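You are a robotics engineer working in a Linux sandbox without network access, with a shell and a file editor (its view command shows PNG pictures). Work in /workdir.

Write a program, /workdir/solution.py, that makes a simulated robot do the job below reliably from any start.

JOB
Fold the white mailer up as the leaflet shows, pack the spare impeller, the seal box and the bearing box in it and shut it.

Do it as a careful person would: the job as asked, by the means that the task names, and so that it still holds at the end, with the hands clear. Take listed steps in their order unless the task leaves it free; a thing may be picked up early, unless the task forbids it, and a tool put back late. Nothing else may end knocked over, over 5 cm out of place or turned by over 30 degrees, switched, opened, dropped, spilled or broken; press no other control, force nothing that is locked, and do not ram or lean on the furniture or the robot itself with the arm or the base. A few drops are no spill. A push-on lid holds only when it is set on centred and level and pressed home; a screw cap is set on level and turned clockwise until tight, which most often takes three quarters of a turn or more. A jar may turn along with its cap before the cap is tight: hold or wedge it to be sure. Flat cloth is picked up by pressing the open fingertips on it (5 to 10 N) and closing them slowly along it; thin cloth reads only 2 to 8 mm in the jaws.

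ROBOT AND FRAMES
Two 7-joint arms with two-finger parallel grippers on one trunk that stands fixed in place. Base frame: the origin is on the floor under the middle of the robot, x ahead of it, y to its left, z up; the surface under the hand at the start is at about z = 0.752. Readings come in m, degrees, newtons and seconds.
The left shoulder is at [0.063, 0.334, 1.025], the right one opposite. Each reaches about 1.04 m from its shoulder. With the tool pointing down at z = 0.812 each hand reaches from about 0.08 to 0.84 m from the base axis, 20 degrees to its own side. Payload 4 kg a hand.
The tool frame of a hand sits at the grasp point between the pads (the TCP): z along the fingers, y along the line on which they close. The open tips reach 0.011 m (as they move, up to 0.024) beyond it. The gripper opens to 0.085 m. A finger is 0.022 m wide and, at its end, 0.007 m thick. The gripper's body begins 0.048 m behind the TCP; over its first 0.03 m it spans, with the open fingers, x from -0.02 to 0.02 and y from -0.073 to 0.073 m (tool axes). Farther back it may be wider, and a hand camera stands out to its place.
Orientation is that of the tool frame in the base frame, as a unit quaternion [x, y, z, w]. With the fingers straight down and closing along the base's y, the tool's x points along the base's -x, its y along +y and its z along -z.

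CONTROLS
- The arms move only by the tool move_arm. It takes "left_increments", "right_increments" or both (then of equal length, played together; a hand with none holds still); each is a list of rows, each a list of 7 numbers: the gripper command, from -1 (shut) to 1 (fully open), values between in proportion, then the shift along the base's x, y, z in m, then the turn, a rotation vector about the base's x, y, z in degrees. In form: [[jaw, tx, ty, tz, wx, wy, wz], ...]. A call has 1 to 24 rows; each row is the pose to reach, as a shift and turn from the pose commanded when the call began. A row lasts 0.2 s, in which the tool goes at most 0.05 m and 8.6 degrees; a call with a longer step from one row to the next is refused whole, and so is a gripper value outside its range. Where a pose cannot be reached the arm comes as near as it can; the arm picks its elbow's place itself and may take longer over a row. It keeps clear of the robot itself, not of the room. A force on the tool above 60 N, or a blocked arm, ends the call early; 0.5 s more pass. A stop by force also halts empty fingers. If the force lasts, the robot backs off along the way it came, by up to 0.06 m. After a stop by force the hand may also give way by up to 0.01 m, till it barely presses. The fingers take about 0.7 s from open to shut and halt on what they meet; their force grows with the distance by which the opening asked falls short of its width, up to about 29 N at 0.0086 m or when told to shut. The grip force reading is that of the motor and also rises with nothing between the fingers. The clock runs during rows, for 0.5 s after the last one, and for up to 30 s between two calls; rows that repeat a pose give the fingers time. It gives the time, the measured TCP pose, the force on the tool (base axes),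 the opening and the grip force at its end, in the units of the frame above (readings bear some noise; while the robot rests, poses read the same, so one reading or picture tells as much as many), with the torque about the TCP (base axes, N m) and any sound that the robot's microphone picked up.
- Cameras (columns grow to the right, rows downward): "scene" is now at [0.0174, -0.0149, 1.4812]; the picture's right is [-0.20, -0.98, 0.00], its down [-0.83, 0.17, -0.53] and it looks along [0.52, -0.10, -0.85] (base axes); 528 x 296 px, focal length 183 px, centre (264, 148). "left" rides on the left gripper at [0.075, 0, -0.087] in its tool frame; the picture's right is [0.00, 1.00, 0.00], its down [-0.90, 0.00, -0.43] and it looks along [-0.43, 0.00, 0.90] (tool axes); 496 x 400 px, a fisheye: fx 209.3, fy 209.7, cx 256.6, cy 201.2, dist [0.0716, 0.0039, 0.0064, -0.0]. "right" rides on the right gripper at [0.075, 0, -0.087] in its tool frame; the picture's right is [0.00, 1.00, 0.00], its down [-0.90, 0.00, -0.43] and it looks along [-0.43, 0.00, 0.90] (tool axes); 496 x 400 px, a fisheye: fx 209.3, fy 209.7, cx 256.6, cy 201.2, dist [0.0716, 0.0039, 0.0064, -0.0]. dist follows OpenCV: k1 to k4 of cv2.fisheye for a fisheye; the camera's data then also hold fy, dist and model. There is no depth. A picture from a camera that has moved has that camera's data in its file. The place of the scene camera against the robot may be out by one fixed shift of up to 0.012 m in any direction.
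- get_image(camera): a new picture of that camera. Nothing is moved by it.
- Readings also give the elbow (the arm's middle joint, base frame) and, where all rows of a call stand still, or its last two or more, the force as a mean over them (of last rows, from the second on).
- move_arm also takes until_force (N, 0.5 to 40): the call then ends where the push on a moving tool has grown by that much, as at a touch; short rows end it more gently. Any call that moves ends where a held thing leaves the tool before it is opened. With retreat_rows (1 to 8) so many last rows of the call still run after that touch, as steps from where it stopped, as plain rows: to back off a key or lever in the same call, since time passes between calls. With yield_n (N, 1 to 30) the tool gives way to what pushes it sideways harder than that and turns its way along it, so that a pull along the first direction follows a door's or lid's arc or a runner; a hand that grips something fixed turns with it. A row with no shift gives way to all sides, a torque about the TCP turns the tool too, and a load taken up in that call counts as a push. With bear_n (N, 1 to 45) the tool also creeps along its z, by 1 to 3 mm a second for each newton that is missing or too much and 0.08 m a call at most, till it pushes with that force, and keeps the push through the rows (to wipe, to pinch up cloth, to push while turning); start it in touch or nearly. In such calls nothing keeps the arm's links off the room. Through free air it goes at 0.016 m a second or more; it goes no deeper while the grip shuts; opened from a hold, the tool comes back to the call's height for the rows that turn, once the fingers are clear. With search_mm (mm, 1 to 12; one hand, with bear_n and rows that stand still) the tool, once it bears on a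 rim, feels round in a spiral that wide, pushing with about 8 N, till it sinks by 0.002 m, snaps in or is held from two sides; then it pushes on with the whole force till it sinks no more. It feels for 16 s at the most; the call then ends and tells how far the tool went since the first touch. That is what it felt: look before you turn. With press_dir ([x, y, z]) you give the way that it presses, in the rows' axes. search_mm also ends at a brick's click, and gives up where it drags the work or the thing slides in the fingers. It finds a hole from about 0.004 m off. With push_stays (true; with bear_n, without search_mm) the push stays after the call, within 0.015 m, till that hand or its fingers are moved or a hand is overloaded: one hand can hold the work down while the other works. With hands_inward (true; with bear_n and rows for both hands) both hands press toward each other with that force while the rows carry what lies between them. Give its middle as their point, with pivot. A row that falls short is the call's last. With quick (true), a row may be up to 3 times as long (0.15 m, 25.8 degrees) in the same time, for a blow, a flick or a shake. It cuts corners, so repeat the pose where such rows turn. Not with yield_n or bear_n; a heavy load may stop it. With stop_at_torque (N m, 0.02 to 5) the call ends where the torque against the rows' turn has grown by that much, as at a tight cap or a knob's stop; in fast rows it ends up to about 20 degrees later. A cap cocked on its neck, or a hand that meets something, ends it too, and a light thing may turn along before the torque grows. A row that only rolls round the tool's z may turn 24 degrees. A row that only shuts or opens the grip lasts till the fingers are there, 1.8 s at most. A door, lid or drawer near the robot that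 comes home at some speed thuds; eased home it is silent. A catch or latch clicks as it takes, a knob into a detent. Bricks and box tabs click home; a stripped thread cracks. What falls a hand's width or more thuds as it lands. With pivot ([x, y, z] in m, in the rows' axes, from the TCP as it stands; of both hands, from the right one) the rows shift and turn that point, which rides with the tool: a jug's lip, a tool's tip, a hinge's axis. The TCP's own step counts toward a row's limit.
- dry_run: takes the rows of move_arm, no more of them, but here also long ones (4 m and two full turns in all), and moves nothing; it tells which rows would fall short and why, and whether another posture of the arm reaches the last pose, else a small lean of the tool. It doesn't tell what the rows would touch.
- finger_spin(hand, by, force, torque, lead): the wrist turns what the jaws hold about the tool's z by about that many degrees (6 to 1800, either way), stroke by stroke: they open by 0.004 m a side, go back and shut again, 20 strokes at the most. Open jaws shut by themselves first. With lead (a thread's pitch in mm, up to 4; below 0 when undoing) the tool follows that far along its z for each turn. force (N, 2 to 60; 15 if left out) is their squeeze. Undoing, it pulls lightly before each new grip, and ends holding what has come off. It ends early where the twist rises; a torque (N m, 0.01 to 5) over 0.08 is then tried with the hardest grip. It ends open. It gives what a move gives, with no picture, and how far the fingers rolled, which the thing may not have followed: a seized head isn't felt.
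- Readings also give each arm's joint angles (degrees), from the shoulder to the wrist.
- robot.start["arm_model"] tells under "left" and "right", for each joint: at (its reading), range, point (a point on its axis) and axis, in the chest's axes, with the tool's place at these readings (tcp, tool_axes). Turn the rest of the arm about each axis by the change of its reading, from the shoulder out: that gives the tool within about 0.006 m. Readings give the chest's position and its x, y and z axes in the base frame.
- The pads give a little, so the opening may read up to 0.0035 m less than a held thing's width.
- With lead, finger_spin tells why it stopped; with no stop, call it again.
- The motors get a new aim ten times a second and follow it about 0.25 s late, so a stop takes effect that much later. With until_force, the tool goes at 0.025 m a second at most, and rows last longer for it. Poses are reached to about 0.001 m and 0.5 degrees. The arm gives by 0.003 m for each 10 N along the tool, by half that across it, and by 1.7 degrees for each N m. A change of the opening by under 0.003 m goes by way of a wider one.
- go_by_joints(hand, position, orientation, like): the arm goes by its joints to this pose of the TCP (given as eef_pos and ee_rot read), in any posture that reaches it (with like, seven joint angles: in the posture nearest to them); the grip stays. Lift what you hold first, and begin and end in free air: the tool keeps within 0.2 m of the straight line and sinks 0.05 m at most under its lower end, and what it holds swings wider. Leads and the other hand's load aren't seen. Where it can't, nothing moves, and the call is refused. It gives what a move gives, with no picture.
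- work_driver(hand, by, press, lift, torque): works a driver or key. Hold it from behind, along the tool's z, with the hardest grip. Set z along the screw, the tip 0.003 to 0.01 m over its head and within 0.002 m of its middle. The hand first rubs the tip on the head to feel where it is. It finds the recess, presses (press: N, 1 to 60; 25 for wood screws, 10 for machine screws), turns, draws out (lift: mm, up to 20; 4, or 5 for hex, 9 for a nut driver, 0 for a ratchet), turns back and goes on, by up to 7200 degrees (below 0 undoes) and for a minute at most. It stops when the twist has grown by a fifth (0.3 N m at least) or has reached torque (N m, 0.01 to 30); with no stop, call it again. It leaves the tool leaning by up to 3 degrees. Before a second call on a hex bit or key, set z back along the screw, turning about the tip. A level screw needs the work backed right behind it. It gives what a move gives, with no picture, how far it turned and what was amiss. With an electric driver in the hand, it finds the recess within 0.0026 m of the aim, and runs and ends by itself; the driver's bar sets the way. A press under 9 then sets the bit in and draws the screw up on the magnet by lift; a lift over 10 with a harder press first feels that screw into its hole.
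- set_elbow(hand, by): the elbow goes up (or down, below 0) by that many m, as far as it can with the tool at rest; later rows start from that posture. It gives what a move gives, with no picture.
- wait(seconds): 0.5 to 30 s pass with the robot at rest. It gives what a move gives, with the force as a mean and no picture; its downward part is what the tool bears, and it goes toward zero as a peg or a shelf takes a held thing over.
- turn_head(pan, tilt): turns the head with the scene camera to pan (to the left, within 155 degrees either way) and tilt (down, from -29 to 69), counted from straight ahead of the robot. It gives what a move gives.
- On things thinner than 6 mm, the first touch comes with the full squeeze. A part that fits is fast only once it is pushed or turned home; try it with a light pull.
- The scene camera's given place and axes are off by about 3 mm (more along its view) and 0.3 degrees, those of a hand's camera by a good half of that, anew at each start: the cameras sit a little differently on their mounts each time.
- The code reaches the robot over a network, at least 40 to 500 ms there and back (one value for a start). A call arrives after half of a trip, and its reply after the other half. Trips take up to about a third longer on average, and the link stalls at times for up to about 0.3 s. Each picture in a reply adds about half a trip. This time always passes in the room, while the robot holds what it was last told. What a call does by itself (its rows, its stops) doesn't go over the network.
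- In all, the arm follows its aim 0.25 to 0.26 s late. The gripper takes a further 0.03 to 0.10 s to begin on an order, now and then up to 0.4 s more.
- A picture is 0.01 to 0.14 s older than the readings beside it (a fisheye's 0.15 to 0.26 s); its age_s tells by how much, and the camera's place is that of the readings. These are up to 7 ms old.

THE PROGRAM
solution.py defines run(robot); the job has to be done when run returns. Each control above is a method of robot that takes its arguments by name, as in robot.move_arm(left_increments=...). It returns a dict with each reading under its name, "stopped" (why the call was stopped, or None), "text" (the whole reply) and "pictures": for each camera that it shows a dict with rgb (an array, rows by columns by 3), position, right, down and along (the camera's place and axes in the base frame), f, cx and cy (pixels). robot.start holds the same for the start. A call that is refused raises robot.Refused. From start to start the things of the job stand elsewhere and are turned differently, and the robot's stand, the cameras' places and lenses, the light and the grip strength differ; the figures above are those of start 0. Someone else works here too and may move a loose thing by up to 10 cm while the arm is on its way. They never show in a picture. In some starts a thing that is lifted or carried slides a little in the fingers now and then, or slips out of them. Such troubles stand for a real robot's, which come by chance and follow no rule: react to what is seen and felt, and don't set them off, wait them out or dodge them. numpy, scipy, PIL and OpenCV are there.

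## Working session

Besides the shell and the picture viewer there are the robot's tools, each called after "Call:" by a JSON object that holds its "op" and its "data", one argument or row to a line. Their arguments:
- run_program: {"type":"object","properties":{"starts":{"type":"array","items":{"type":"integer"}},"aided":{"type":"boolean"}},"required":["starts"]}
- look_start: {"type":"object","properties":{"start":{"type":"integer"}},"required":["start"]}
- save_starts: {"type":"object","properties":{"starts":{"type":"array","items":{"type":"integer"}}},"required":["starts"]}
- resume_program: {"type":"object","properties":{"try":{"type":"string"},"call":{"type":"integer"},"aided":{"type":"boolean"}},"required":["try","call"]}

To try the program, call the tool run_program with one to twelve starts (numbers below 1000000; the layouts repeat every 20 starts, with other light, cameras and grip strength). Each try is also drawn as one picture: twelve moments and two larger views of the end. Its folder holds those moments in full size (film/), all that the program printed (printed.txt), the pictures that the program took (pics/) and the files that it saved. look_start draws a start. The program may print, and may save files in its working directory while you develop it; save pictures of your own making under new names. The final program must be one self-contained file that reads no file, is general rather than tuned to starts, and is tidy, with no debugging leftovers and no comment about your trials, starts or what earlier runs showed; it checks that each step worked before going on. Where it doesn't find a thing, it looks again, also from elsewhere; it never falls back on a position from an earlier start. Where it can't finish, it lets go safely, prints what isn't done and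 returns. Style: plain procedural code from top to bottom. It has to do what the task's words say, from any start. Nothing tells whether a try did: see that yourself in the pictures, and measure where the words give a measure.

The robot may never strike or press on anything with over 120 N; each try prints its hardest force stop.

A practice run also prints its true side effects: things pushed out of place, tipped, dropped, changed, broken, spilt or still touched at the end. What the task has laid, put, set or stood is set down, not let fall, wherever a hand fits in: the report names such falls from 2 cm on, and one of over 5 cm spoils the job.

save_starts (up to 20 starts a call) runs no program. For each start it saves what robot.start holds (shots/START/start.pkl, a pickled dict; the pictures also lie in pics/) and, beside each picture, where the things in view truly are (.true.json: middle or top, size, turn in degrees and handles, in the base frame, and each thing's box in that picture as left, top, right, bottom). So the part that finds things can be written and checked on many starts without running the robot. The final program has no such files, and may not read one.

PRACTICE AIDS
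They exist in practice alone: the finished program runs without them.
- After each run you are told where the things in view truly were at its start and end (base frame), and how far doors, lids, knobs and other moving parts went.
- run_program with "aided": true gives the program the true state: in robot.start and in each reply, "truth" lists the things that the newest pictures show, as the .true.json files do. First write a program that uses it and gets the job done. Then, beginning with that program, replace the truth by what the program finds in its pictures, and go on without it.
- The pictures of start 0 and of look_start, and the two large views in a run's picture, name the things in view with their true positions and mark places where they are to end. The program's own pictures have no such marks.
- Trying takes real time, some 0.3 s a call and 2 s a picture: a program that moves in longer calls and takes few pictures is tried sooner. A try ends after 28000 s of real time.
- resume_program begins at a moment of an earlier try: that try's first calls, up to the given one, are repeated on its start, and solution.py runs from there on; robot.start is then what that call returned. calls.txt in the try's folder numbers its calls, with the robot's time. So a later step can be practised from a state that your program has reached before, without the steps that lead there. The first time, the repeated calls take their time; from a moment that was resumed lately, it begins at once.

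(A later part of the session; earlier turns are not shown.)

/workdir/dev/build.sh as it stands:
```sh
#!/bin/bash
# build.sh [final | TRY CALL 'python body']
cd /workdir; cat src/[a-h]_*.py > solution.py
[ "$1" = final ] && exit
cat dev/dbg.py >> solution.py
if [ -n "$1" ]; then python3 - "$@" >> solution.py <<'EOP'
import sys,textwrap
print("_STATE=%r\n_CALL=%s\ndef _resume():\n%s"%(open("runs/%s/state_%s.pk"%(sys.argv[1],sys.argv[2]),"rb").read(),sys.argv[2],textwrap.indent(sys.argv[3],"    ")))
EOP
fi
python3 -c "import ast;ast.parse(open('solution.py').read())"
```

Call:
{"op": "resume_program", "data": {
  "try": "044_start4",
  "call": 239,
  "aided": true
}}

```text
start 4: the program ran to its end; ended at 594 s after 50 calls; force stops 0; side effects: none; picture: runs/046_start4/film.png
truly, at the start (base frame, m): white mailer middle [0.562, 0.16, 0.753], turned -21.0 degrees; spare impeller middle [0.534, 0.51, 0.76], turned 127.0 degrees; white mailer inside top [0.563, 0.164, 0.755], turned -21.0 degrees; seal box middle [0.481, -0.08, 0.76], turned 17.0 degrees; bearing box middle [0.47, -0.339, 0.76], turned -28.0 degrees; white mailer left lid wing middle [0.524, 0.363, 0.753], turned to 0.0 degrees (shut 90.0, open 0.0); white mailer left back ear middle [0.489, 0.283, 0.753], turned to 0.0 degrees (shut 90.0, open 0.0); white mailer lid middle [0.626, 0.325, 0.753], turned to -0.0 degrees (shut 90.0, open 0.0); white mailer back wall middle [0.594, 0.243, 0.753], turned to -0.0 degrees (shut 90.0, open 0.0); white mailer front wall middle [0.53, 0.078, 0.753], turned to -0.0 degrees (shut 90.0, open 0.0); white mailer tuck flap middle [0.657, 0.403, 0.753], turned to -0.0 degrees (shut 90.0, open 0.0); white mailer left outer wall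 middle [0.44, 0.208, 0.753], turned to -0.0 degrees (shut 90.0, open 0.0); white mailer left front ear middle [0.425, 0.12, 0.753], turned to -0.0 degrees (shut 90.0, open 0.0); white mailer left wall top middle [0.402, 0.223, 0.753], turned to -0.0 degrees (shut 90.0, open 0.0); white mailer right front ear middle [0.635, 0.038, 0.753], turned to -0.0 degrees (shut 90.0, open 0.0); white mailer left inner wall middle [0.365, 0.237, 0.753], turned to -0.0 degrees (shut 90.0, open 0.0)
truly, at the end (base frame, m): white mailer middle [0.49, 0.003, 0.753], turned -89.0 degrees; spare impeller middle [0.511, 0.049, 0.763], turned 91.0 degrees; white mailer inside top [0.494, 0.003, 0.755], turned -89.0 degrees; seal box middle [0.601, -0.296, 0.76], turned 16.0 degrees; bearing box middle [0.455, -0.372, 0.76], turned -28.0 degrees; white mailer left wall top middle [0.489, 0.093, 0.829], turned to 86.6 degrees (shut 90.0, open 0.0); white mailer left lid wing middle [0.558, 0.113, 0.876], turned to 0.2 degrees (shut 90.0, open 0.0); white mailer left inner wall middle [0.489, 0.089, 0.792], turned to 92.9 degrees (shut 90.0, open 0.0); white mailer left front ear middle [0.46, 0.093, 0.79], turned to 89.5 degrees (shut 90.0, open 0.0); white mailer left outer wall middle [0.489, 0.096, 0.791], turned to 89.6 degrees (shut 90.0, open 0.0); white mailer left back ear middle [0.522, 0.093, 0.792], turned to 89.4 degrees (shut 90.0, open 0.0); white mailer lid middle [0.559, 0.003, 0.877], turned to -1.6 degrees (shut 90.0, open 0.0); white mailer front wall middle [0.438, 0.002, 0.791], turned to 89.6 degrees (shut 90.0, open 0.0); white mailer tuck flap middle [0.572, 0.004, 0.96], turned to 0.8 degrees (shut 90.0, open 0.0); white mailer back wall middle [0.546, 0.003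, 0.791], turned to 82.4 degrees (shut 90.0, open 0.0); white mailer right lid wing middle [0.559, -0.106, 0.876], turned to 1.2 degrees (shut 90.0, open 0.0)
truly, parts that move: white mailer left lid wing turns from 90 (shut) to 0 (open) degrees: 0 at the start, 0 to 0.9 on the way, 0.2 at the end; white mailer left back ear turns from 90 (shut) to 0 (open) degrees: 0 at the start, -25.4 to 154 on the way, 89.4 at the end; white mailer lid turns from 90 (shut) to 0 (open) degrees: -0 at the start, -5.9 to 7.7 on the way, -1.6 at the end; white mailer back wall turns from 90 (shut) to 0 (open) degrees: -0 at the start, -0 to 147 on the way, 82.4 at the end; white mailer front wall turns from 90 (shut) to 0 (open) degrees: -0 at the start, -0.1 to 147 on the way, 89.6 at the end; white mailer tuck flap turns from 90 (shut) to 0 (open) degrees: -0 at the start, -0 to 1 on the way, 0.8 at the end; white mailer left outer wall turns from 90 (shut) to 0 (open) degrees: -0 at the start, -0.1 to 90.4 on the way, 89.6 at the end; white mailer left front ear turns from 90 (shut) to 0 (open) degrees: -0 at the start, -27.9 to 159.2 on the way, 89.5 at the end
at [-46.6  23.5] want [-46.6  11.5]
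at [-46.6  12. ] want [-31.6  12. ]
at [-31.6  13.3] want [-31.6  -6.7]
at [-32.   -7.7] want [-47.   -7.7]
at [-47.8  -7.4] want [-37.8  17.6]
at [-36.7  17.3] want [-48.7  23.3]
{'spare impeller': array([-48.11542513,  22.91776628,  90.57257876])}
```

```bash
cd /workdir && grep "PRINT\|CRASH\|drag:86[0-9]" runs/046_start4/log.txt | grep -v "STOP" | cut -c1-130 | awk 'NR<60' | grep -v ",1[12][0-9])F\|,[45][0-9])F"
```

```text
PRINT at [-46.6  23.5] want [-46.6  11.5]
PRINT at [-46.6  12. ] want [-31.6  12. ]
PRINT at [-31.6  13.3] want [-31.6  -6.7]
PRINT at [-32.   -7.7] want [-47.   -7.7]
PRINT at [-47.8  -7.4] want [-37.8  17.6]
PRINT at [-36.7  17.3] want [-48.7  23.3]
PRINT {'spare impeller': array([-48.11542513,  22.91776628,  90.57257876])}
```

```bash
cd /workdir && dev/build.sh
```

```text
(no output)
```

Call:
{"op": "run_program", "data": {
  "starts": [0,3,5,7,9,11,15,16,18,19,2,6],
  "aided": true
}}

```text
start 0: the program ran to its end; ended at 841 s after 419 calls; force stops 0; side effects: none; picture: runs/047_start0/film.png
truly, at the start (base frame, m): white mailer middle [0.416, -0.087, 0.753], turned -97.0 degrees; spare impeller middle [0.565, 0.207, 0.76], turned -132.0 degrees; white mailer inside top [0.42, -0.088, 0.755], turned -97.0 degrees; seal box middle [0.512, -0.355, 0.76], turned 89.0 degrees; bearing box middle [0.373, -0.45, 0.76], turned 63.0 degrees; white mailer left front ear middle [0.342, 0.035, 0.753], turned to -0.0 degrees (shut 90.0, open 0.0); white mailer left outer wall middle [0.431, 0.043, 0.753], turned to -0.0 degrees (shut 90.0, open 0.0); white mailer left wall top middle [0.435, 0.084, 0.753], turned to 0.0 degrees (shut 90.0, open 0.0); white mailer left inner wall middle [0.44, 0.123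, 0.753], turned to 0.0 degrees (shut 90.0, open 0.0); white mailer front wall middle [0.328, -0.077, 0.753], turned to -0.0 degrees (shut 90.0, open 0.0); white mailer right inner wall middle [0.392, -0.297, 0.753], turned to 0.0 degrees (shut 90.0, open 0.0); white mailer left back ear middle [0.516, 0.015, 0.753], turned to 0.0 degrees (shut 90.0, open 0.0); white mailer right wall top middle [0.396, -0.258, 0.753], turned to 0.0 degrees (shut 90.0, open 0.0); white mailer right outer wall middle [0.401, -0.217, 0.753], turned to -0.0 degrees (shut 90.0, open 0.0); white mailer right back ear middle [0.49, -0.209, 0.753], turned to 0.0 degrees (shut 90.0, open 0.0); white mailer back wall middle [0.504, -0.097, 0.753], turned to -0.0 degrees (shut 90.0, open 0.0)
truly, at the end (base frame, m): white mailer left wall top middle [0.451, 0.094, 0.829], turned to 87.0 degrees (shut 90.0, open 0.0); white mailer right wall top middle [0.443, -0.086, 0.829], turned to 84.1 degrees (shut 90.0, open 0.0); white mailer left outer wall middle [0.451, 0.097, 0.791], turned to 89.6 degrees (shut 90.0, open 0.0); white mailer right outer wall middle [0.443, -0.09, 0.791], turned to 89.7 degrees (shut 90.0, open 0.0); white mailer right lid wing middle [0.446, -0.078, 0.799], turned to 89.9 degrees (shut 90.0, open 0.0); white mailer left inner wall middle [0.451, 0.09, 0.792], turned to 92.4 degrees (shut 90.0, open 0.0); white mailer right inner wall middle [0.443, -0.083, 0.793], turned to 95.3 degrees (shut 90.0, open 0.0); white mailer lid middle [0.447, 0.004, 0.826], turned to 91.6 degrees (shut 90.0, open 0.0); white mailer back wall middle [0.498, 0.002, 0.791], turned to 91.0 degrees (shut 90.0, open 0.0); white mailer tuck flap middle [0.398, 0.006, 0.79], turned to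 88.0 degrees (shut 90.0, open 0.0); white mailer front wall middle [0.395, 0.006, 0.791], turned to 89.3 degrees (shut 90.0, open 0.0); leaflet middle [0.87, -0.061, 0.885], turned -89.0 degrees
truly, parts that move: white mailer left front ear turns from 90 (shut) to 0 (open) degrees: -0 at the start, -27.7 to 157.7 on the way, 89.5 at the end; white mailer left outer wall turns from 90 (shut) to 0 (open) degrees: -0 at the start, -0.1 to 90.3 on the way, 89.6 at the end; white mailer left wall top turns from 90 (shut) to 0 (open) degrees: 0 at the start, -0.1 to 95.2 on the way, 87 at the end; white mailer left inner wall turns from 90 (shut) to 0 (open) degrees: 0 at the start, 0 to 110.3 on the way, 92.4 at the end; white mailer front wall turns from 90 (shut) to 0 (open) degrees: -0 at the start, -0.1 to 146.6 on the way, 89.3 at the end; white mailer right inner wall turns from 90 (shut) to 0 (open) degrees: 0 at the start, 0 to 110.9 on the way, 95.3 at the end; white mailer left back ear turns from 90 (shut) to 0 (open) degrees: 0 at the start, -27.8 to 155.1 on the way, 89.5 at the end; white mailer right wall top turns from 90 (shut) to 0 (open) degrees: 0 at the start, 0 to 94.6 on the way, 84.1 at the end
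looking again, because the bearing box is not in the fingers
looking again, because stopped in row 2 (right hand): the held thing left the tool; the commanded pose is now the measured one
looking again, because the bearing box is not in the fingers
the mailer is folded, packed and shut

start 3: the program ran to its end; ended at 657 s after 363 calls; force stops 0; side effects: none; picture: runs/047_start3/film.png
truly, at the start (base frame, m): white mailer middle [0.528, 0.012, 0.753], turned -63.0 degrees; spare impeller middle [0.566, 0.364, 0.76], turned 151.0 degrees; white mailer inside top [0.532, 0.014, 0.755], turned -63.0 degrees; seal box middle [0.543, -0.288, 0.76], turned 159.0 degrees; bearing box middle [0.456, -0.238, 0.76], turned 144.0 degrees; white mailer right front ear middle [0.501, -0.128, 0.753], turned to -0.0 degrees (shut 90.0, open 0.0); white mailer left back ear middle [0.556, 0.152, 0.753], turned to 0.0 degrees (shut 90.0, open 0.0); white mailer left wall top middle [0.451, 0.165, 0.753], turned to 0.0 degrees (shut 90.0, open 0.0); white mailer right inner wall middle [0.624, -0.177, 0.753], turned to 0.0 degrees (shut 90.0, open 0.0); white mailer left outer wall middle [0.469, 0.129, 0.753], turned to -0.0 degrees (shut 90.0, open 0.0); white mailer left inner wall middle [0.433, 0.201, 0.753], turned to 0.0 degrees (shut 90.0, open 0.0); white mailer right wall top middle [0.606, -0.141, 0.753], turned to 0.0 degrees (shut 90.0, open 0.0); white mailer right outer wall middle [0.587, -0.105, 0.753], turned to -0.0 degrees (shut 90.0, open 0.0); white mailer left lid wing middle [0.636, 0.189, 0.753], turned to 0.0 degrees (shut 90.0, open 0.0); white mailer left front ear middle [0.399, 0.073, 0.753], turned to -0.0 degrees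 (shut 90.0, open 0.0); white mailer back wall middle [0.608, 0.052, 0.753], turned to -0.0 degrees (shut 90.0, open 0.0)
truly, at the end (base frame, m): white mailer left wall top middle [0.491, 0.092, 0.829], turned to 85.8 degrees (shut 90.0, open 0.0); white mailer right wall top middle [0.489, -0.088, 0.829], turned to 83.3 degrees (shut 90.0, open 0.0); white mailer left outer wall middle [0.491, 0.095, 0.791], turned to 89.6 degrees (shut 90.0, open 0.0); white mailer right outer wall middle [0.489, -0.092, 0.791], turned to 89.7 degrees (shut 90.0, open 0.0); white mailer right lid wing middle [0.492, -0.08, 0.799], turned to 89.6 degrees (shut 90.0, open 0.0); white mailer right inner wall middle [0.489, -0.085, 0.793], turned to 96.1 degrees (shut 90.0, open 0.0); white mailer left inner wall middle [0.491, 0.088, 0.792], turned to 93.6 degrees (shut 90.0, open 0.0); white mailer lid middle [0.49, 0.002, 0.826], turned to 91.5 degrees (shut 90.0, open 0.0); white mailer back wall middle [0.541, 0.001, 0.791], turned to 91.0 degrees (shut 90.0, open 0.0); white mailer front wall middle [0.438, 0.002, 0.791], turned to 89.3 degrees (shut 90.0, open 0.0)
truly, parts that move: white mailer right front ear turns from 90 (shut) to 0 (open) degrees: -0 at the start, -27.5 to 154.8 on the way, 89.5 at the end; white mailer left back ear turns from 90 (shut) to 0 (open) degrees: 0 at the start, -25.7 to 153.7 on the way, 89.5 at the end; white mailer left wall top turns from 90 (shut) to 0 (open) degrees: 0 at the start, 0 to 91.8 on the way, 85.8 at the end; white mailer right inner wall turns from 90 (shut) to 0 (open) degrees: 0 at the start, 0 to 110.5 on the way, 96.1 at the end; white mailer left outer wall turns from 90 (shut) to 0 (open) degrees: -0 at the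 start, -0.1 to 90.3 on the way, 89.6 at the end; white mailer left inner wall turns from 90 (shut) to 0 (open) degrees: 0 at the start, 0 to 110.6 on the way, 93.6 at the end; white mailer right wall top turns from 90 (shut) to 0 (open) degrees: 0 at the start, 0 to 91.6 on the way, 83.3 at the end; white mailer right outer wall turns from 90 (shut) to 0 (open) degrees: -0 at the start, -0 to 90.3 on the way, 89.7 at the end
trying again, because the bearing box has moved
the mailer is folded, packed and shut

start 5: the program ran to its end; ended at 784 s after 358 calls; force stops 0; side effects: none; picture: runs/047_start5/film.png
truly, at the start (base frame, m): white mailer middle [0.42, -0.129, 0.753], turned -58.0 degrees; spare impeller middle [0.445, 0.202, 0.76], turned -105.0 degrees; white mailer inside top [0.424, -0.127, 0.755], turned -58.0 degrees; seal box middle [0.374, -0.418, 0.76], turned 137.0 degrees; bearing box middle [0.517, -0.461, 0.76], turned 147.0 degrees; white mailer lid middle [0.569, -0.035, 0.753], turned to -0.0 degrees (shut 90.0, open 0.0); white mailer back wall middle [0.496, -0.082, 0.753], turned to -0.0 degrees (shut 90.0, open 0.0); white mailer left lid wing middle [0.51, 0.057, 0.753], turned to 0.0 degrees (shut 90.0, open 0.0); white mailer tuck flap middle [0.64, 0.009, 0.753], turned to -0.0 degrees (shut 90.0, open 0.0); white mailer left back ear middle [0.434, 0.013, 0.753], turned to 0.0 degrees (shut 90.0, open 0.0); white mailer right lid wing middle [0.627, -0.129, 0.753], turned to 0.0 degrees (shut 90.0, open 0.0); white mailer right back ear middle [0.554, -0.178, 0.753], turned to 0.0 degrees (shut 90.0, open 0.0); white mailer right inner wall middle [0.533, -0.308, 0.753], turned to 0.0 degrees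 (shut 90.0, open 0.0); white mailer left outer wall middle [0.35, -0.019, 0.753], turned to -0.0 degrees (shut 90.0, open 0.0); white mailer left wall top middle [0.328, 0.016, 0.753], turned to 0.0 degrees (shut 90.0, open 0.0); white mailer right outer wall middle [0.49, -0.24, 0.753], turned to -0.0 degrees (shut 90.0, open 0.0)
truly, at the end (base frame, m): white mailer middle [0.449, 0.002, 0.753], turned -90.0 degrees; white mailer right wall top middle [0.449, -0.089, 0.829], turned to 83.6 degrees (shut 90.0, open 0.0); white mailer left wall top middle [0.45, 0.092, 0.829], turned to 85.5 degrees (shut 90.0, open 0.0); white mailer right outer wall middle [0.449, -0.092, 0.791], turned to 89.7 degrees (shut 90.0, open 0.0); white mailer right lid wing middle [0.452, -0.081, 0.799], turned to 89.6 degrees (shut 90.0, open 0.0); white mailer left outer wall middle [0.45, 0.095, 0.791], turned to 89.6 degrees (shut 90.0, open 0.0); white mailer right inner wall middle [0.449, -0.085, 0.793], turned to 95.8 degrees (shut 90.0, open 0.0); white mailer left inner wall middle [0.45, 0.088, 0.792], turned to 93.9 degrees (shut 90.0, open 0.0); white mailer lid middle [0.45, 0.002, 0.826], turned to 91.6 degrees (shut 90.0, open 0.0); white mailer back wall middle [0.5, 0.001, 0.791], turned to 91.0 degrees (shut 90.0, open 0.0); white mailer tuck flap middle [0.4, 0.002, 0.79], turned to 88.0 degrees (shut 90.0, open 0.0); white mailer front wall middle [0.397, 0.002, 0.791], turned to 89.3 degrees (shut 90.0, open 0.0); leaflet middle [0.858, -0.096, 0.885], turned -91.0 degrees
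truly, parts that move: white mailer lid turns from 90 (shut) to 0 (open) degrees: -0 at the start, -29 to 91.6 on the way, 91.6 at the end; white mailer back wall turns from 90 (shut) to 0 (open) degrees: -0 at the start, -0 to 147.4 on the way, 91 at the end; white mailer left lid wing turns from 90 (shut) to 0 (open) degrees: 0 at the start, 0 to 157.4 on the way, 89.8 at the end; white mailer tuck flap turns from 90 (shut) to 0 (open) degrees: -0 at the start, -0.9 to 110.7 on the way, 88 at the end; white mailer left back ear turns from 90 (shut) to 0 (open) degrees: 0 at the start, -26.7 to 152.3 on the way, 89.5 at the end; white mailer right lid wing turns from 90 (shut) to 0 (open) degrees: 0 at the start, 0 to 157.4 on the way, 89.6 at the end; white mailer right back ear turns from 90 (shut) to 0 (open) degrees: 0 at the start, -26.7 to 156.9 on the way, 89.5 at the end; white mailer right inner wall turns from 90 (shut) to 0 (open) degrees: 0 at the start, 0 to 109.6 on the way, 95.8 at the end
looking again, because the seal box has moved
the mailer is folded, packed and shut

start 7: the program ran to its end; ended at 610 s after 339 calls; force stops 0; side effects: none; picture: runs/047_start7/film.png
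truly, at the start (base frame, m): white mailer middle [0.448, 0.058, 0.753], turned -119.0 degrees; spare impeller middle [0.394, 0.364, 0.76], turned -167.0 degrees; white mailer inside top [0.451, 0.057, 0.755], turned -119.0 degrees; seal box middle [0.401, -0.405, 0.76], turned -67.0 degrees; bearing box middle [0.473, -0.311, 0.76], turned 95.0 degrees; white mailer right lid wing middle [0.548, -0.122, 0.753], turned to 0.0 degrees (shut 90.0, open 0.0); white mailer right back ear middle [0.47, -0.083, 0.753], turned to 0.0 degrees (shut 90.0, open 0.0); white mailer right inner wall middle [0.345, -0.127, 0.753], turned to 0.0 degrees (shut 90.0, open 0.0); white mailer left front ear middle [0.426, 0.2, 0.753], turned to -0.0 degrees (shut 90.0, open 0.0); white mailer right wall top middle [0.365, -0.092, 0.753], turned to 0.0 degrees (shut 90.0, open 0.0); white mailer left outer wall middle [0.511, 0.173, 0.753], turned to -0.0 degrees (shut 90.0, open 0.0); white mailer front wall middle [0.37, 0.101, 0.753], turned to -0.0 degrees (shut 90.0, open 0.0); white mailer left wall top middle [0.531, 0.209, 0.753], turned to 0.0 degrees (shut 90.0, open 0.0); white mailer right outer wall middle [0.384, -0.056, 0.753], turned to -0.0 degrees (shut 90.0, open 0.0); white mailer left inner wall middle [0.55, 0.244, 0.753], turned to 0.0 degrees (shut 90.0, open 0.0); white mailer left back ear middle [0.579, 0.115, 0.753], turned to 0.0 degrees (shut 90.0, open 0.0)
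truly, at the end (base frame, m): white mailer right wall top middle [0.437, -0.089, 0.829], turned to 87.6 degrees (shut 90.0, open 0.0); white mailer left wall top middle [0.448, 0.092, 0.829], turned to 86.0 degrees (shut 90.0, open 0.0); white mailer right outer wall middle [0.437, -0.092, 0.791], turned to 89.6 degrees (shut 90.0, open 0.0); white mailer right lid wing middle [0.44, -0.081, 0.799], turned to 89.2 degrees (shut 90.0, open 0.0); white mailer left outer wall middle [0.448, 0.095, 0.791], turned to 89.6 degrees (shut 90.0, open 0.0); white mailer right inner wall middle [0.437, -0.085, 0.792], turned to 91.8 degrees (shut 90.0, open 0.0); white mailer left inner wall middle [0.447, 0.088, 0.792], turned to 93.5 degrees (shut 90.0, open 0.0); white mailer lid middle [0.443, 0.001, 0.826], turned to 91.6 degrees (shut 90.0, open 0.0); white mailer back wall middle [0.493, -0.002, 0.791], turned to 91.0 degrees (shut 90.0, open 0.0); white mailer tuck flap middle [0.394, 0.004, 0.79], turned to 88.0 degrees (shut 90.0, open 0.0); white mailer front wall middle [0.39, 0.005, 0.791], turned to 89.3 degrees (shut 90.0, open 0.0); leaflet middle [0.853, 0.058, 0.885], turned -87.0 degrees
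truly, parts that move: white mailer right lid wing turns from 90 (shut) to 0 (open) degrees: 0 at the start, 0 to 157.2 on the way, 89.2 at the end; white mailer right back ear turns from 90 (shut) to 0 (open) degrees: 0 at the start, -27.1 to 154.6 on the way, 89.5 at the end; white mailer right inner wall turns from 90 (shut) to 0 (open) degrees: 0 at the start, 0 to 110.8 on the way, 91.8 at the end; white mailer left front ear turns from 90 (shut) to 0 (open) degrees: -0 at the start, -27.9 to 156.3 on the way, 89.5 at the end; white mailer right wall top turns from 90 (shut) to 0 (open) degrees: 0 at the start, 0 to 92.9 on the way, 87.6 at the end; white mailer left outer wall turns from 90 (shut) to 0 (open) degrees: -0 at the start, -0.1 to 90.3 on the way, 89.6 at the end; white mailer front wall turns from 90 (shut) to 0 (open) degrees: -0 at the start, -0 to 147.2 on the way, 89.3 at the end; white mailer left wall top turns from 90 (shut) to 0 (open) degrees: 0 at the start, 0 to 93.1 on the way, 86 at the end
the mailer is folded, packed and shut

start 9: the program ran to its end; ended at 722 s after 366 calls; force stops 0; side effects: none; picture: runs/047_start9/film.png
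truly, at the start (base frame, m): white mailer middle [0.511, -0.027, 0.753], turned -113.0 degrees; spare impeller middle [0.512, 0.314, 0.76], turned 11.0 degrees; white mailer inside top [0.515, -0.028, 0.755], turned -113.0 degrees; seal box middle [0.674, -0.404, 0.76], turned 154.0 degrees; bearing box middle [0.405, -0.321, 0.76], turned 145.0 degrees; white mailer left outer wall middle [0.562, 0.094, 0.753], turned to -0.0 degrees (shut 90.0, open 0.0); white mailer left wall top middle [0.578, 0.132, 0.753], turned to 0.0 degrees (shut 90.0, open 0.0); white mailer left front ear middle [0.474, 0.111, 0.753], turned to -0.0 degrees (shut 90.0, open 0.0); white mailer left inner wall middle [0.593, 0.168, 0.753], turned to 0.0 degrees (shut 90.0, open 0.0); white mailer left back ear middle [0.636, 0.043, 0.753], turned to 0.0 degrees (shut 90.0, open 0.0); white mailer front wall middle [0.43, 0.007, 0.753], turned to -0.0 degrees (shut 90.0, open 0.0); white mailer right inner wall middle [0.429, -0.222, 0.753], turned to 0.0 degrees (shut 90.0, open 0.0); white mailer back wall middle [0.594, -0.061, 0.753], turned to -0.0 degrees (shut 90.0, open 0.0); white mailer right wall top middle [0.445, -0.185, 0.753], turned to 0.0 degrees (shut 90.0, open 0.0); white mailer left lid wing middle [0.715, 0.006, 0.753], turned to 0.0 degrees (shut 90.0, open 0.0); white mailer right back ear middle [0.548, -0.165, 0.753], turned to 0.0 degrees (shut 90.0, open 0.0)
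truly, at the end (base frame, m): white mailer left wall top middle [0.442, 0.08, 0.829], turned to 84.9 degrees (shut 90.0, open 0.0); white mailer right wall top middle [0.428, -0.1, 0.829], turned to 82.8 degrees (shut 90.0, open 0.0); white mailer left outer wall middle [0.443, 0.083, 0.791], turned to 89.7 degrees (shut 90.0, open 0.0); white mailer right outer wall middle [0.428, -0.103, 0.791], turned to 89.7 degrees (shut 90.0, open 0.0); white mailer left inner wall middle [0.442, 0.076, 0.793], turned to 94.5 degrees (shut 90.0, open 0.0); white mailer right lid wing middle [0.432, -0.092, 0.799], turned to 89.9 degrees (shut 90.0, open 0.0); white mailer right inner wall middle [0.429, -0.096, 0.793], turned to 96.6 degrees (shut 90.0, open 0.0); white mailer lid middle [0.436, -0.01, 0.826], turned to 91.6 degrees (shut 90.0, open 0.0); white mailer back wall middle [0.486, -0.014, 0.791], turned to 91.0 degrees (shut 90.0, open 0.0); white mailer tuck flap middle [0.387, -0.006, 0.79], turned to 88.1 degrees (shut 90.0, open 0.0); white mailer front wall middle [0.383, -0.006, 0.791], turned to 89.3 degrees (shut 90.0, open 0.0)
truly, parts that move: white mailer left outer wall turns from 90 (shut) to 0 (open) degrees: -0 at the start, -0.1 to 90.3 on the way, 89.7 at the end; white mailer left wall top turns from 90 (shut) to 0 (open) degrees: 0 at the start, 0 to 89.2 on the way, 84.9 at the end; white mailer left front ear turns from 90 (shut) to 0 (open) degrees: -0 at the start, -26.5 to 159.7 on the way, 89.5 at the end; white mailer left inner wall turns from 90 (shut) to 0 (open) degrees: 0 at the start, 0 to 103.8 on the way, 94.5 at the end; white mailer left back ear turns from 90 (shut) to 0 (open) degrees: 0 at the start, -25.9 to 155.1 on the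 way, 89.5 at the end; white mailer front wall turns from 90 (shut) to 0 (open) degrees: -0 at the start, -0.4 to 146.2 on the way, 89.3 at the end; white mailer right inner wall turns from 90 (shut) to 0 (open) degrees: 0 at the start, -0.4 to 112.1 on the way, 96.6 at the end; white mailer back wall turns from 90 (shut) to 0 (open) degrees: -0 at the start, -0 to 147.1 on the way, 91 at the end
the mailer is folded, packed and shut

start 11: the program ran to its end; ended at 634 s after 360 calls; force stops 0; side effects: none; picture: runs/047_start11/film.png
truly, at the start (base frame, m): white mailer middle [0.48, 0.093, 0.753], turned -85.0 degrees; spare impeller middle [0.386, 0.295, 0.76], turned 116.0 degrees; white mailer inside top [0.484, 0.093, 0.755], turned -85.0 degrees; seal box middle [0.481, -0.277, 0.76], turned -112.0 degrees; bearing box middle [0.672, -0.181, 0.76], turned 63.0 degrees; white mailer right inner wall middle [0.497, -0.119, 0.753], turned to 0.0 degrees (shut 90.0, open 0.0); white mailer left wall top middle [0.467, 0.264, 0.753], turned to 0.0 degrees (shut 90.0, open 0.0); white mailer left inner wall middle [0.464, 0.304, 0.753], turned to 0.0 degrees (shut 90.0, open 0.0); white mailer left outer wall middle [0.47, 0.223, 0.753], turned to -0.0 degrees (shut 90.0, open 0.0); white mailer right wall top middle [0.494, -0.079, 0.753], turned to 0.0 degrees (shut 90.0, open 0.0); white mailer left back ear middle [0.559, 0.212, 0.753], turned to 0.0 degrees (shut 90.0, open 0.0); white mailer left front ear middle [0.384, 0.198, 0.753], turned to -0.0 degrees (shut 90.0, open 0.0); white mailer right outer wall middle [0.491, -0.038, 0.753], turned to -0.0 degrees (shut 90.0, open 0.0); white mailer left lid wing middle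 [0.646, 0.216, 0.753], turned to 0.0 degrees (shut 90.0, open 0.0); white mailer right front ear middle [0.402, -0.027, 0.753], turned to -0.0 degrees (shut 90.0, open 0.0); white mailer back wall middle [0.569, 0.1, 0.753], turned to -0.0 degrees (shut 90.0, open 0.0)
truly, at the end (base frame, m): white mailer left wall top middle [0.433, 0.09, 0.829], turned to 84.2 degrees (shut 90.0, open 0.0); white mailer right wall top middle [0.435, -0.09, 0.829], turned to 84.0 degrees (shut 90.0, open 0.0); white mailer left outer wall middle [0.433, 0.094, 0.791], turned to 89.7 degrees (shut 90.0, open 0.0); white mailer right outer wall middle [0.435, -0.093, 0.791], turned to 89.7 degrees (shut 90.0, open 0.0); white mailer right lid wing middle [0.437, -0.082, 0.799], turned to 89.5 degrees (shut 90.0, open 0.0); white mailer left inner wall middle [0.433, 0.087, 0.793], turned to 95.3 degrees (shut 90.0, open 0.0); white mailer right inner wall middle [0.435, -0.086, 0.793], turned to 95.4 degrees (shut 90.0, open 0.0); white mailer lid middle [0.434, 0.0, 0.826], turned to 91.6 degrees (shut 90.0, open 0.0); white mailer back wall middle [0.485, 0.001, 0.791], turned to 91.0 degrees (shut 90.0, open 0.0); white mailer tuck flap middle [0.385, 0.0, 0.79], turned to 88.0 degrees (shut 90.0, open 0.0); white mailer front wall middle [0.382, 0.0, 0.791], turned to 89.3 degrees (shut 90.0, open 0.0); leaflet middle [0.903, 0.059, 0.885], turned -89.0 degrees
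truly, parts that move: white mailer right inner wall turns from 90 (shut) to 0 (open) degrees: 0 at the start, 0 to 110.1 on the way, 95.4 at the end; white mailer left wall top turns from 90 (shut) to 0 (open) degrees: 0 at the start, 0 to 90.3 on the way, 84.2 at the end; white mailer left inner wall turns from 90 (shut) to 0 (open) degrees: 0 at the start, 0 to 106.9 on the way, 95.3 at the end; white mailer left outer wall turns from 90 (shut) to 0 (open) degrees: -0 at the start, -0.1 to 90.4 on the way, 89.7 at the end; white mailer right wall top turns from 90 (shut) to 0 (open) degrees: 0 at the start, 0 to 90.1 on the way, 84 at the end; white mailer left back ear turns from 90 (shut) to 0 (open) degrees: 0 at the start, -25.4 to 154.3 on the way, 89.5 at the end; white mailer left front ear turns from 90 (shut) to 0 (open) degrees: -0 at the start, -27.9 to 153.6 on the way, 89.5 at the end; white mailer right outer wall turns from 90 (shut) to 0 (open) degrees: -0 at the start, -0 to 90.3 on the way, 89.7 at the end
the mailer is folded, packed and shut

start 15: the program ran to its end; ended at 691 s after 347 calls; force stops 0; side effects: none; picture: runs/047_start15/film.png
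truly, at the start (base frame, m): white mailer middle [0.465, 0.067, 0.753], turned -59.0 degrees; spare impeller middle [0.418, 0.339, 0.76], turned -18.0 degrees; white mailer inside top [0.468, 0.069, 0.755], turned -59.0 degrees; seal box middle [0.494, -0.325, 0.76], turned 54.0 degrees; bearing box middle [0.435, -0.219, 0.76], turned -146.0 degrees; white mailer right inner wall middle [0.574, -0.114, 0.753], turned to 0.0 degrees (shut 90.0, open 0.0); white mailer left outer wall middle [0.397, 0.179, 0.753], turned to -0.0 degrees (shut 90.0, open 0.0); white mailer right front ear middle [0.448, -0.074, 0.753], turned to -0.0 degrees (shut 90.0, open 0.0); white mailer right wall top middle [0.554, -0.08, 0.753], turned to 0.0 degrees (shut 90.0, open 0.0); white mailer left back ear middle [0.481, 0.209, 0.753], turned to 0.0 degrees (shut 90.0, open 0.0); white mailer left wall top middle [0.376, 0.214, 0.753], turned to 0.0 degrees (shut 90.0, open 0.0); white mailer left inner wall middle [0.355, 0.249, 0.753], turned to 0.0 degrees (shut 90.0, open 0.0); white mailer left front ear middle [0.331, 0.119, 0.753], turned to -0.0 degrees (shut 90.0, open 0.0); white mailer right outer wall middle [0.532, -0.045, 0.753], turned to -0.0 degrees (shut 90.0, open 0.0); white mailer back wall middle [0.541, 0.113, 0.753], turned to -0.0 degrees (shut 90.0, open 0.0); white mailer front wall middle [0.389, 0.021, 0.753], turned to -0.0 degrees (shut 90.0, open 0.0)
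truly, at the end (base frame, m): white mailer middle [0.441, -0.002, 0.753], turned -88.0 degrees; white mailer left wall top middle [0.437, 0.088, 0.829], turned to 85.2 degrees (shut 90.0, open 0.0); white mailer right wall top middle [0.445, -0.092, 0.829], turned to 84.6 degrees (shut 90.0, open 0.0); white mailer left outer wall middle [0.437, 0.091, 0.791], turned to 89.7 degrees (shut 90.0, open 0.0); white mailer right outer wall middle [0.445, -0.096, 0.791], turned to 89.7 degrees (shut 90.0, open 0.0); white mailer right lid wing middle [0.447, -0.084, 0.799], turned to 89.5 degrees (shut 90.0, open 0.0); white mailer left inner wall middle [0.438, 0.084, 0.792], turned to 94.2 degrees (shut 90.0, open 0.0); white mailer right inner wall middle [0.445, -0.089, 0.793], turned to 94.9 degrees (shut 90.0, open 0.0); white mailer lid middle [0.441, -0.002, 0.826], turned to 91.6 degrees (shut 90.0, open 0.0); white mailer back wall middle [0.492, 0.0, 0.791], turned to 91.0 degrees (shut 90.0, open 0.0); white mailer tuck flap middle [0.392, -0.004, 0.79], turned to 88.1 degrees (shut 90.0, open 0.0); white mailer front wall middle [0.389, -0.004, 0.791], turned to 89.3 degrees (shut 90.0, open 0.0)
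truly, parts that move: white mailer right inner wall turns from 90 (shut) to 0 (open) degrees: 0 at the start, 0 to 110.4 on the way, 94.9 at the end; white mailer left outer wall turns from 90 (shut) to 0 (open) degrees: -0 at the start, -0.1 to 90.3 on the way, 89.7 at the end; white mailer right front ear turns from 90 (shut) to 0 (open) degrees: -0 at the start, -39.6 to 155.9 on the way, 89.5 at the end; white mailer right wall top turns from 90 (shut) to 0 (open) degrees: 0 at the start, 0 to 93.1 on the way, 84.6 at the end; white mailer left back ear turns from 90 (shut) to 0 (open) degrees: 0 at the start, -26.8 to 157.9 on the way, 89.5 at the end; white mailer left wall top turns from 90 (shut) to 0 (open) degrees: 0 at the start, 0 to 93 on the way, 85.2 at the end; white mailer left inner wall turns from 90 (shut) to 0 (open) degrees: 0 at the start, 0 to 111 on the way, 94.2 at the end; white mailer left front ear turns from 90 (shut) to 0 (open) degrees: -0 at the start, -39.6 to 155.5 on the way, 89.5 at the end
the mailer is folded, packed and shut

start 16: the program ran to its end; ended at 679 s after 340 calls; force stops 0; side effects: none; picture: runs/047_start16/film.png
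truly, at the start (base frame, m): white mailer middle [0.38, -0.139, 0.753], turned -89.0 degrees; spare impeller middle [0.522, 0.282, 0.76], turned -109.0 degrees; white mailer inside top [0.384, -0.139, 0.755], turned -89.0 degrees; seal box middle [0.483, -0.567, 0.76], turned 126.0 degrees; bearing box middle [0.51, -0.374, 0.76], turned 4.0 degrees; white mailer left outer wall middle [0.378, -0.008, 0.753], turned to -0.0 degrees (shut 90.0, open 0.0); white mailer left wall top middle [0.377, 0.033, 0.753], turned to 0.0 degrees (shut 90.0, open 0.0); white mailer left inner wall middle [0.376, 0.072, 0.753], turned to 0.0 degrees (shut 90.0, open 0.0); white mailer left front ear middle [0.29, -0.028, 0.753], turned to -0.0 degrees (shut 90.0, open 0.0); white mailer left back ear middle [0.465, -0.025, 0.753], turned to 0.0 degrees (shut 90.0, open 0.0); white mailer front wall middle [0.292, -0.141, 0.753], turned to -0.0 degrees (shut 90.0, open 0.0); white mailer back wall middle [0.47, -0.137, 0.753], turned to -0.0 degrees (shut 90.0, open 0.0); white mailer left lid wing middle [0.553, -0.026, 0.753], turned to 0.0 degrees (shut 90.0, open 0.0); white mailer right inner wall middle [0.385, -0.351, 0.753], turned to 0.0 degrees (shut 90.0, open 0.0); white mailer right wall top middle [0.384, -0.311, 0.753], turned to 0.0 degrees (shut 90.0, open 0.0); white mailer lid middle [0.557, -0.135, 0.753], turned to -0.0 degrees (shut 90.0, open 0.0)
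truly, at the end (base frame, m): white mailer left wall top middle [0.453, 0.089, 0.829], turned to 88.6 degrees (shut 90.0, open 0.0); white mailer right wall top middle [0.445, -0.091, 0.829], turned to 86.6 degrees (shut 90.0, open 0.0); white mailer left outer wall middle [0.453, 0.093, 0.791], turned to 89.6 degrees (shut 90.0, open 0.0); white mailer right outer wall middle [0.445, -0.094, 0.791], turned to 89.6 degrees (shut 90.0, open 0.0); white mailer right lid wing middle [0.448, -0.083, 0.799], turned to 89.6 degrees (shut 90.0, open 0.0); white mailer left inner wall middle [0.453, 0.085, 0.792], turned to 90.9 degrees (shut 90.0, open 0.0); white mailer right inner wall middle [0.445, -0.087, 0.792], turned to 92.8 degrees (shut 90.0, open 0.0); white mailer lid middle [0.449, -0.001, 0.826], turned to 91.6 degrees (shut 90.0, open 0.0); white mailer back wall middle [0.5, -0.003, 0.791], turned to 91.0 degrees (shut 90.0, open 0.0); white mailer tuck flap middle [0.4, 0.001, 0.79], turned to 88.0 degrees (shut 90.0, open 0.0); white mailer front wall middle [0.397, 0.001, 0.791], turned to 89.3 degrees (shut 90.0, open 0.0); leaflet middle [0.849, -0.115, 0.885], turned -90.0 degrees
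truly, parts that move: white mailer left outer wall turns from 90 (shut) to 0 (open) degrees: -0 at the start, -0.1 to 90.3 on the way, 89.6 at the end; white mailer left wall top turns from 90 (shut) to 0 (open) degrees: 0 at the start, 0 to 93.4 on the way, 88.6 at the end; white mailer left inner wall turns from 90 (shut) to 0 (open) degrees: 0 at the start, 0 to 102 on the way, 90.9 at the end; white mailer left front ear turns from 90 (shut) to 0 (open) degrees: -0 at the start, -25.6 to 157.6 on the way, 89.5 at the end; white mailer left back ear turns from 90 (shut) to 0 (open) degrees: 0 at the start, -26.3 to 155.3 on the way, 89.5 at the end; white mailer front wall turns from 90 (shut) to 0 (open) degrees: -0 at the start, -0 to 145.9 on the way, 89.3 at the end; white mailer back wall turns from 90 (shut) to 0 (open) degrees: -0 at the start, -0 to 147.3 on the way, 91 at the end; white mailer left lid wing turns from 90 (shut) to 0 (open) degrees: 0 at the start, 0 to 159.6 on the way, 90.4 at the end
the mailer is folded, packed and shut

start 18: the program ran to its end; ended at 751 s after 346 calls; force stops 0; side effects: none; picture: runs/047_start18/film.png
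truly, at the start (base frame, m): white mailer middle [0.478, -0.096, 0.753], turned -60.0 degrees; spare impeller middle [0.404, 0.302, 0.76], turned 168.0 degrees; white mailer inside top [0.482, -0.094, 0.755], turned -60.0 degrees; seal box middle [0.456, -0.386, 0.76], turned 143.0 degrees; bearing box middle [0.37, -0.273, 0.76], turned 36.0 degrees; white mailer left wall top middle [0.393, 0.053, 0.753], turned to 0.0 degrees (shut 90.0, open 0.0); white mailer left outer wall middle [0.413, 0.018, 0.753], turned to -0.0 degrees (shut 90.0, open 0.0); white mailer left inner wall middle [0.373, 0.088, 0.753], turned to 0.0 degrees (shut 90.0, open 0.0); white mailer left front ear middle [0.346, -0.042, 0.753], turned to -0.0 degrees (shut 90.0, open 0.0); white mailer left back ear middle [0.498, 0.045, 0.753], turned to 0.0 degrees (shut 90.0, open 0.0); white mailer right front ear middle [0.458, -0.238, 0.753], turned to -0.0 degrees (shut 90.0, open 0.0); white mailer front wall middle [0.401, -0.14, 0.753], turned to -0.0 degrees (shut 90.0, open 0.0); white mailer right wall top middle [0.563, -0.245, 0.753], turned to 0.0 degrees (shut 90.0, open 0.0); white mailer right outer wall middle [0.543, -0.21, 0.753], turned to -0.0 degrees (shut 90.0, open 0.0); white mailer right inner wall middle [0.583, -0.28, 0.753], turned to 0.0 degrees (shut 90.0, open 0.0); white mailer back wall middle [0.556, -0.052, 0.753], turned to -0.0 degrees (shut 90.0, open 0.0)
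truly, at the end (base frame, m): white mailer right wall top middle [0.439, -0.089, 0.829], turned to 86.6 degrees (shut 90.0, open 0.0); white mailer left wall top middle [0.438, 0.091, 0.829], turned to 87.1 degrees (shut 90.0, open 0.0); white mailer right outer wall middle [0.439, -0.092, 0.791], turned to 89.6 degrees (shut 90.0, open 0.0); white mailer left outer wall middle [0.438, 0.095, 0.791], turned to 89.6 degrees (shut 90.0, open 0.0); white mailer right lid wing middle [0.442, -0.081, 0.799], turned to 89.6 degrees (shut 90.0, open 0.0); white mailer right inner wall middle [0.439, -0.085, 0.792], turned to 92.9 degrees (shut 90.0, open 0.0); white mailer left inner wall middle [0.438, 0.088, 0.792], turned to 92.3 degrees (shut 90.0, open 0.0); white mailer lid middle [0.439, 0.001, 0.826], turned to 91.6 degrees (shut 90.0, open 0.0); white mailer back wall middle [0.49, 0.001, 0.791], turned to 91.0 degrees (shut 90.0, open 0.0); white mailer front wall middle [0.387, 0.001, 0.791], turned to 89.3 degrees (shut 90.0, open 0.0)
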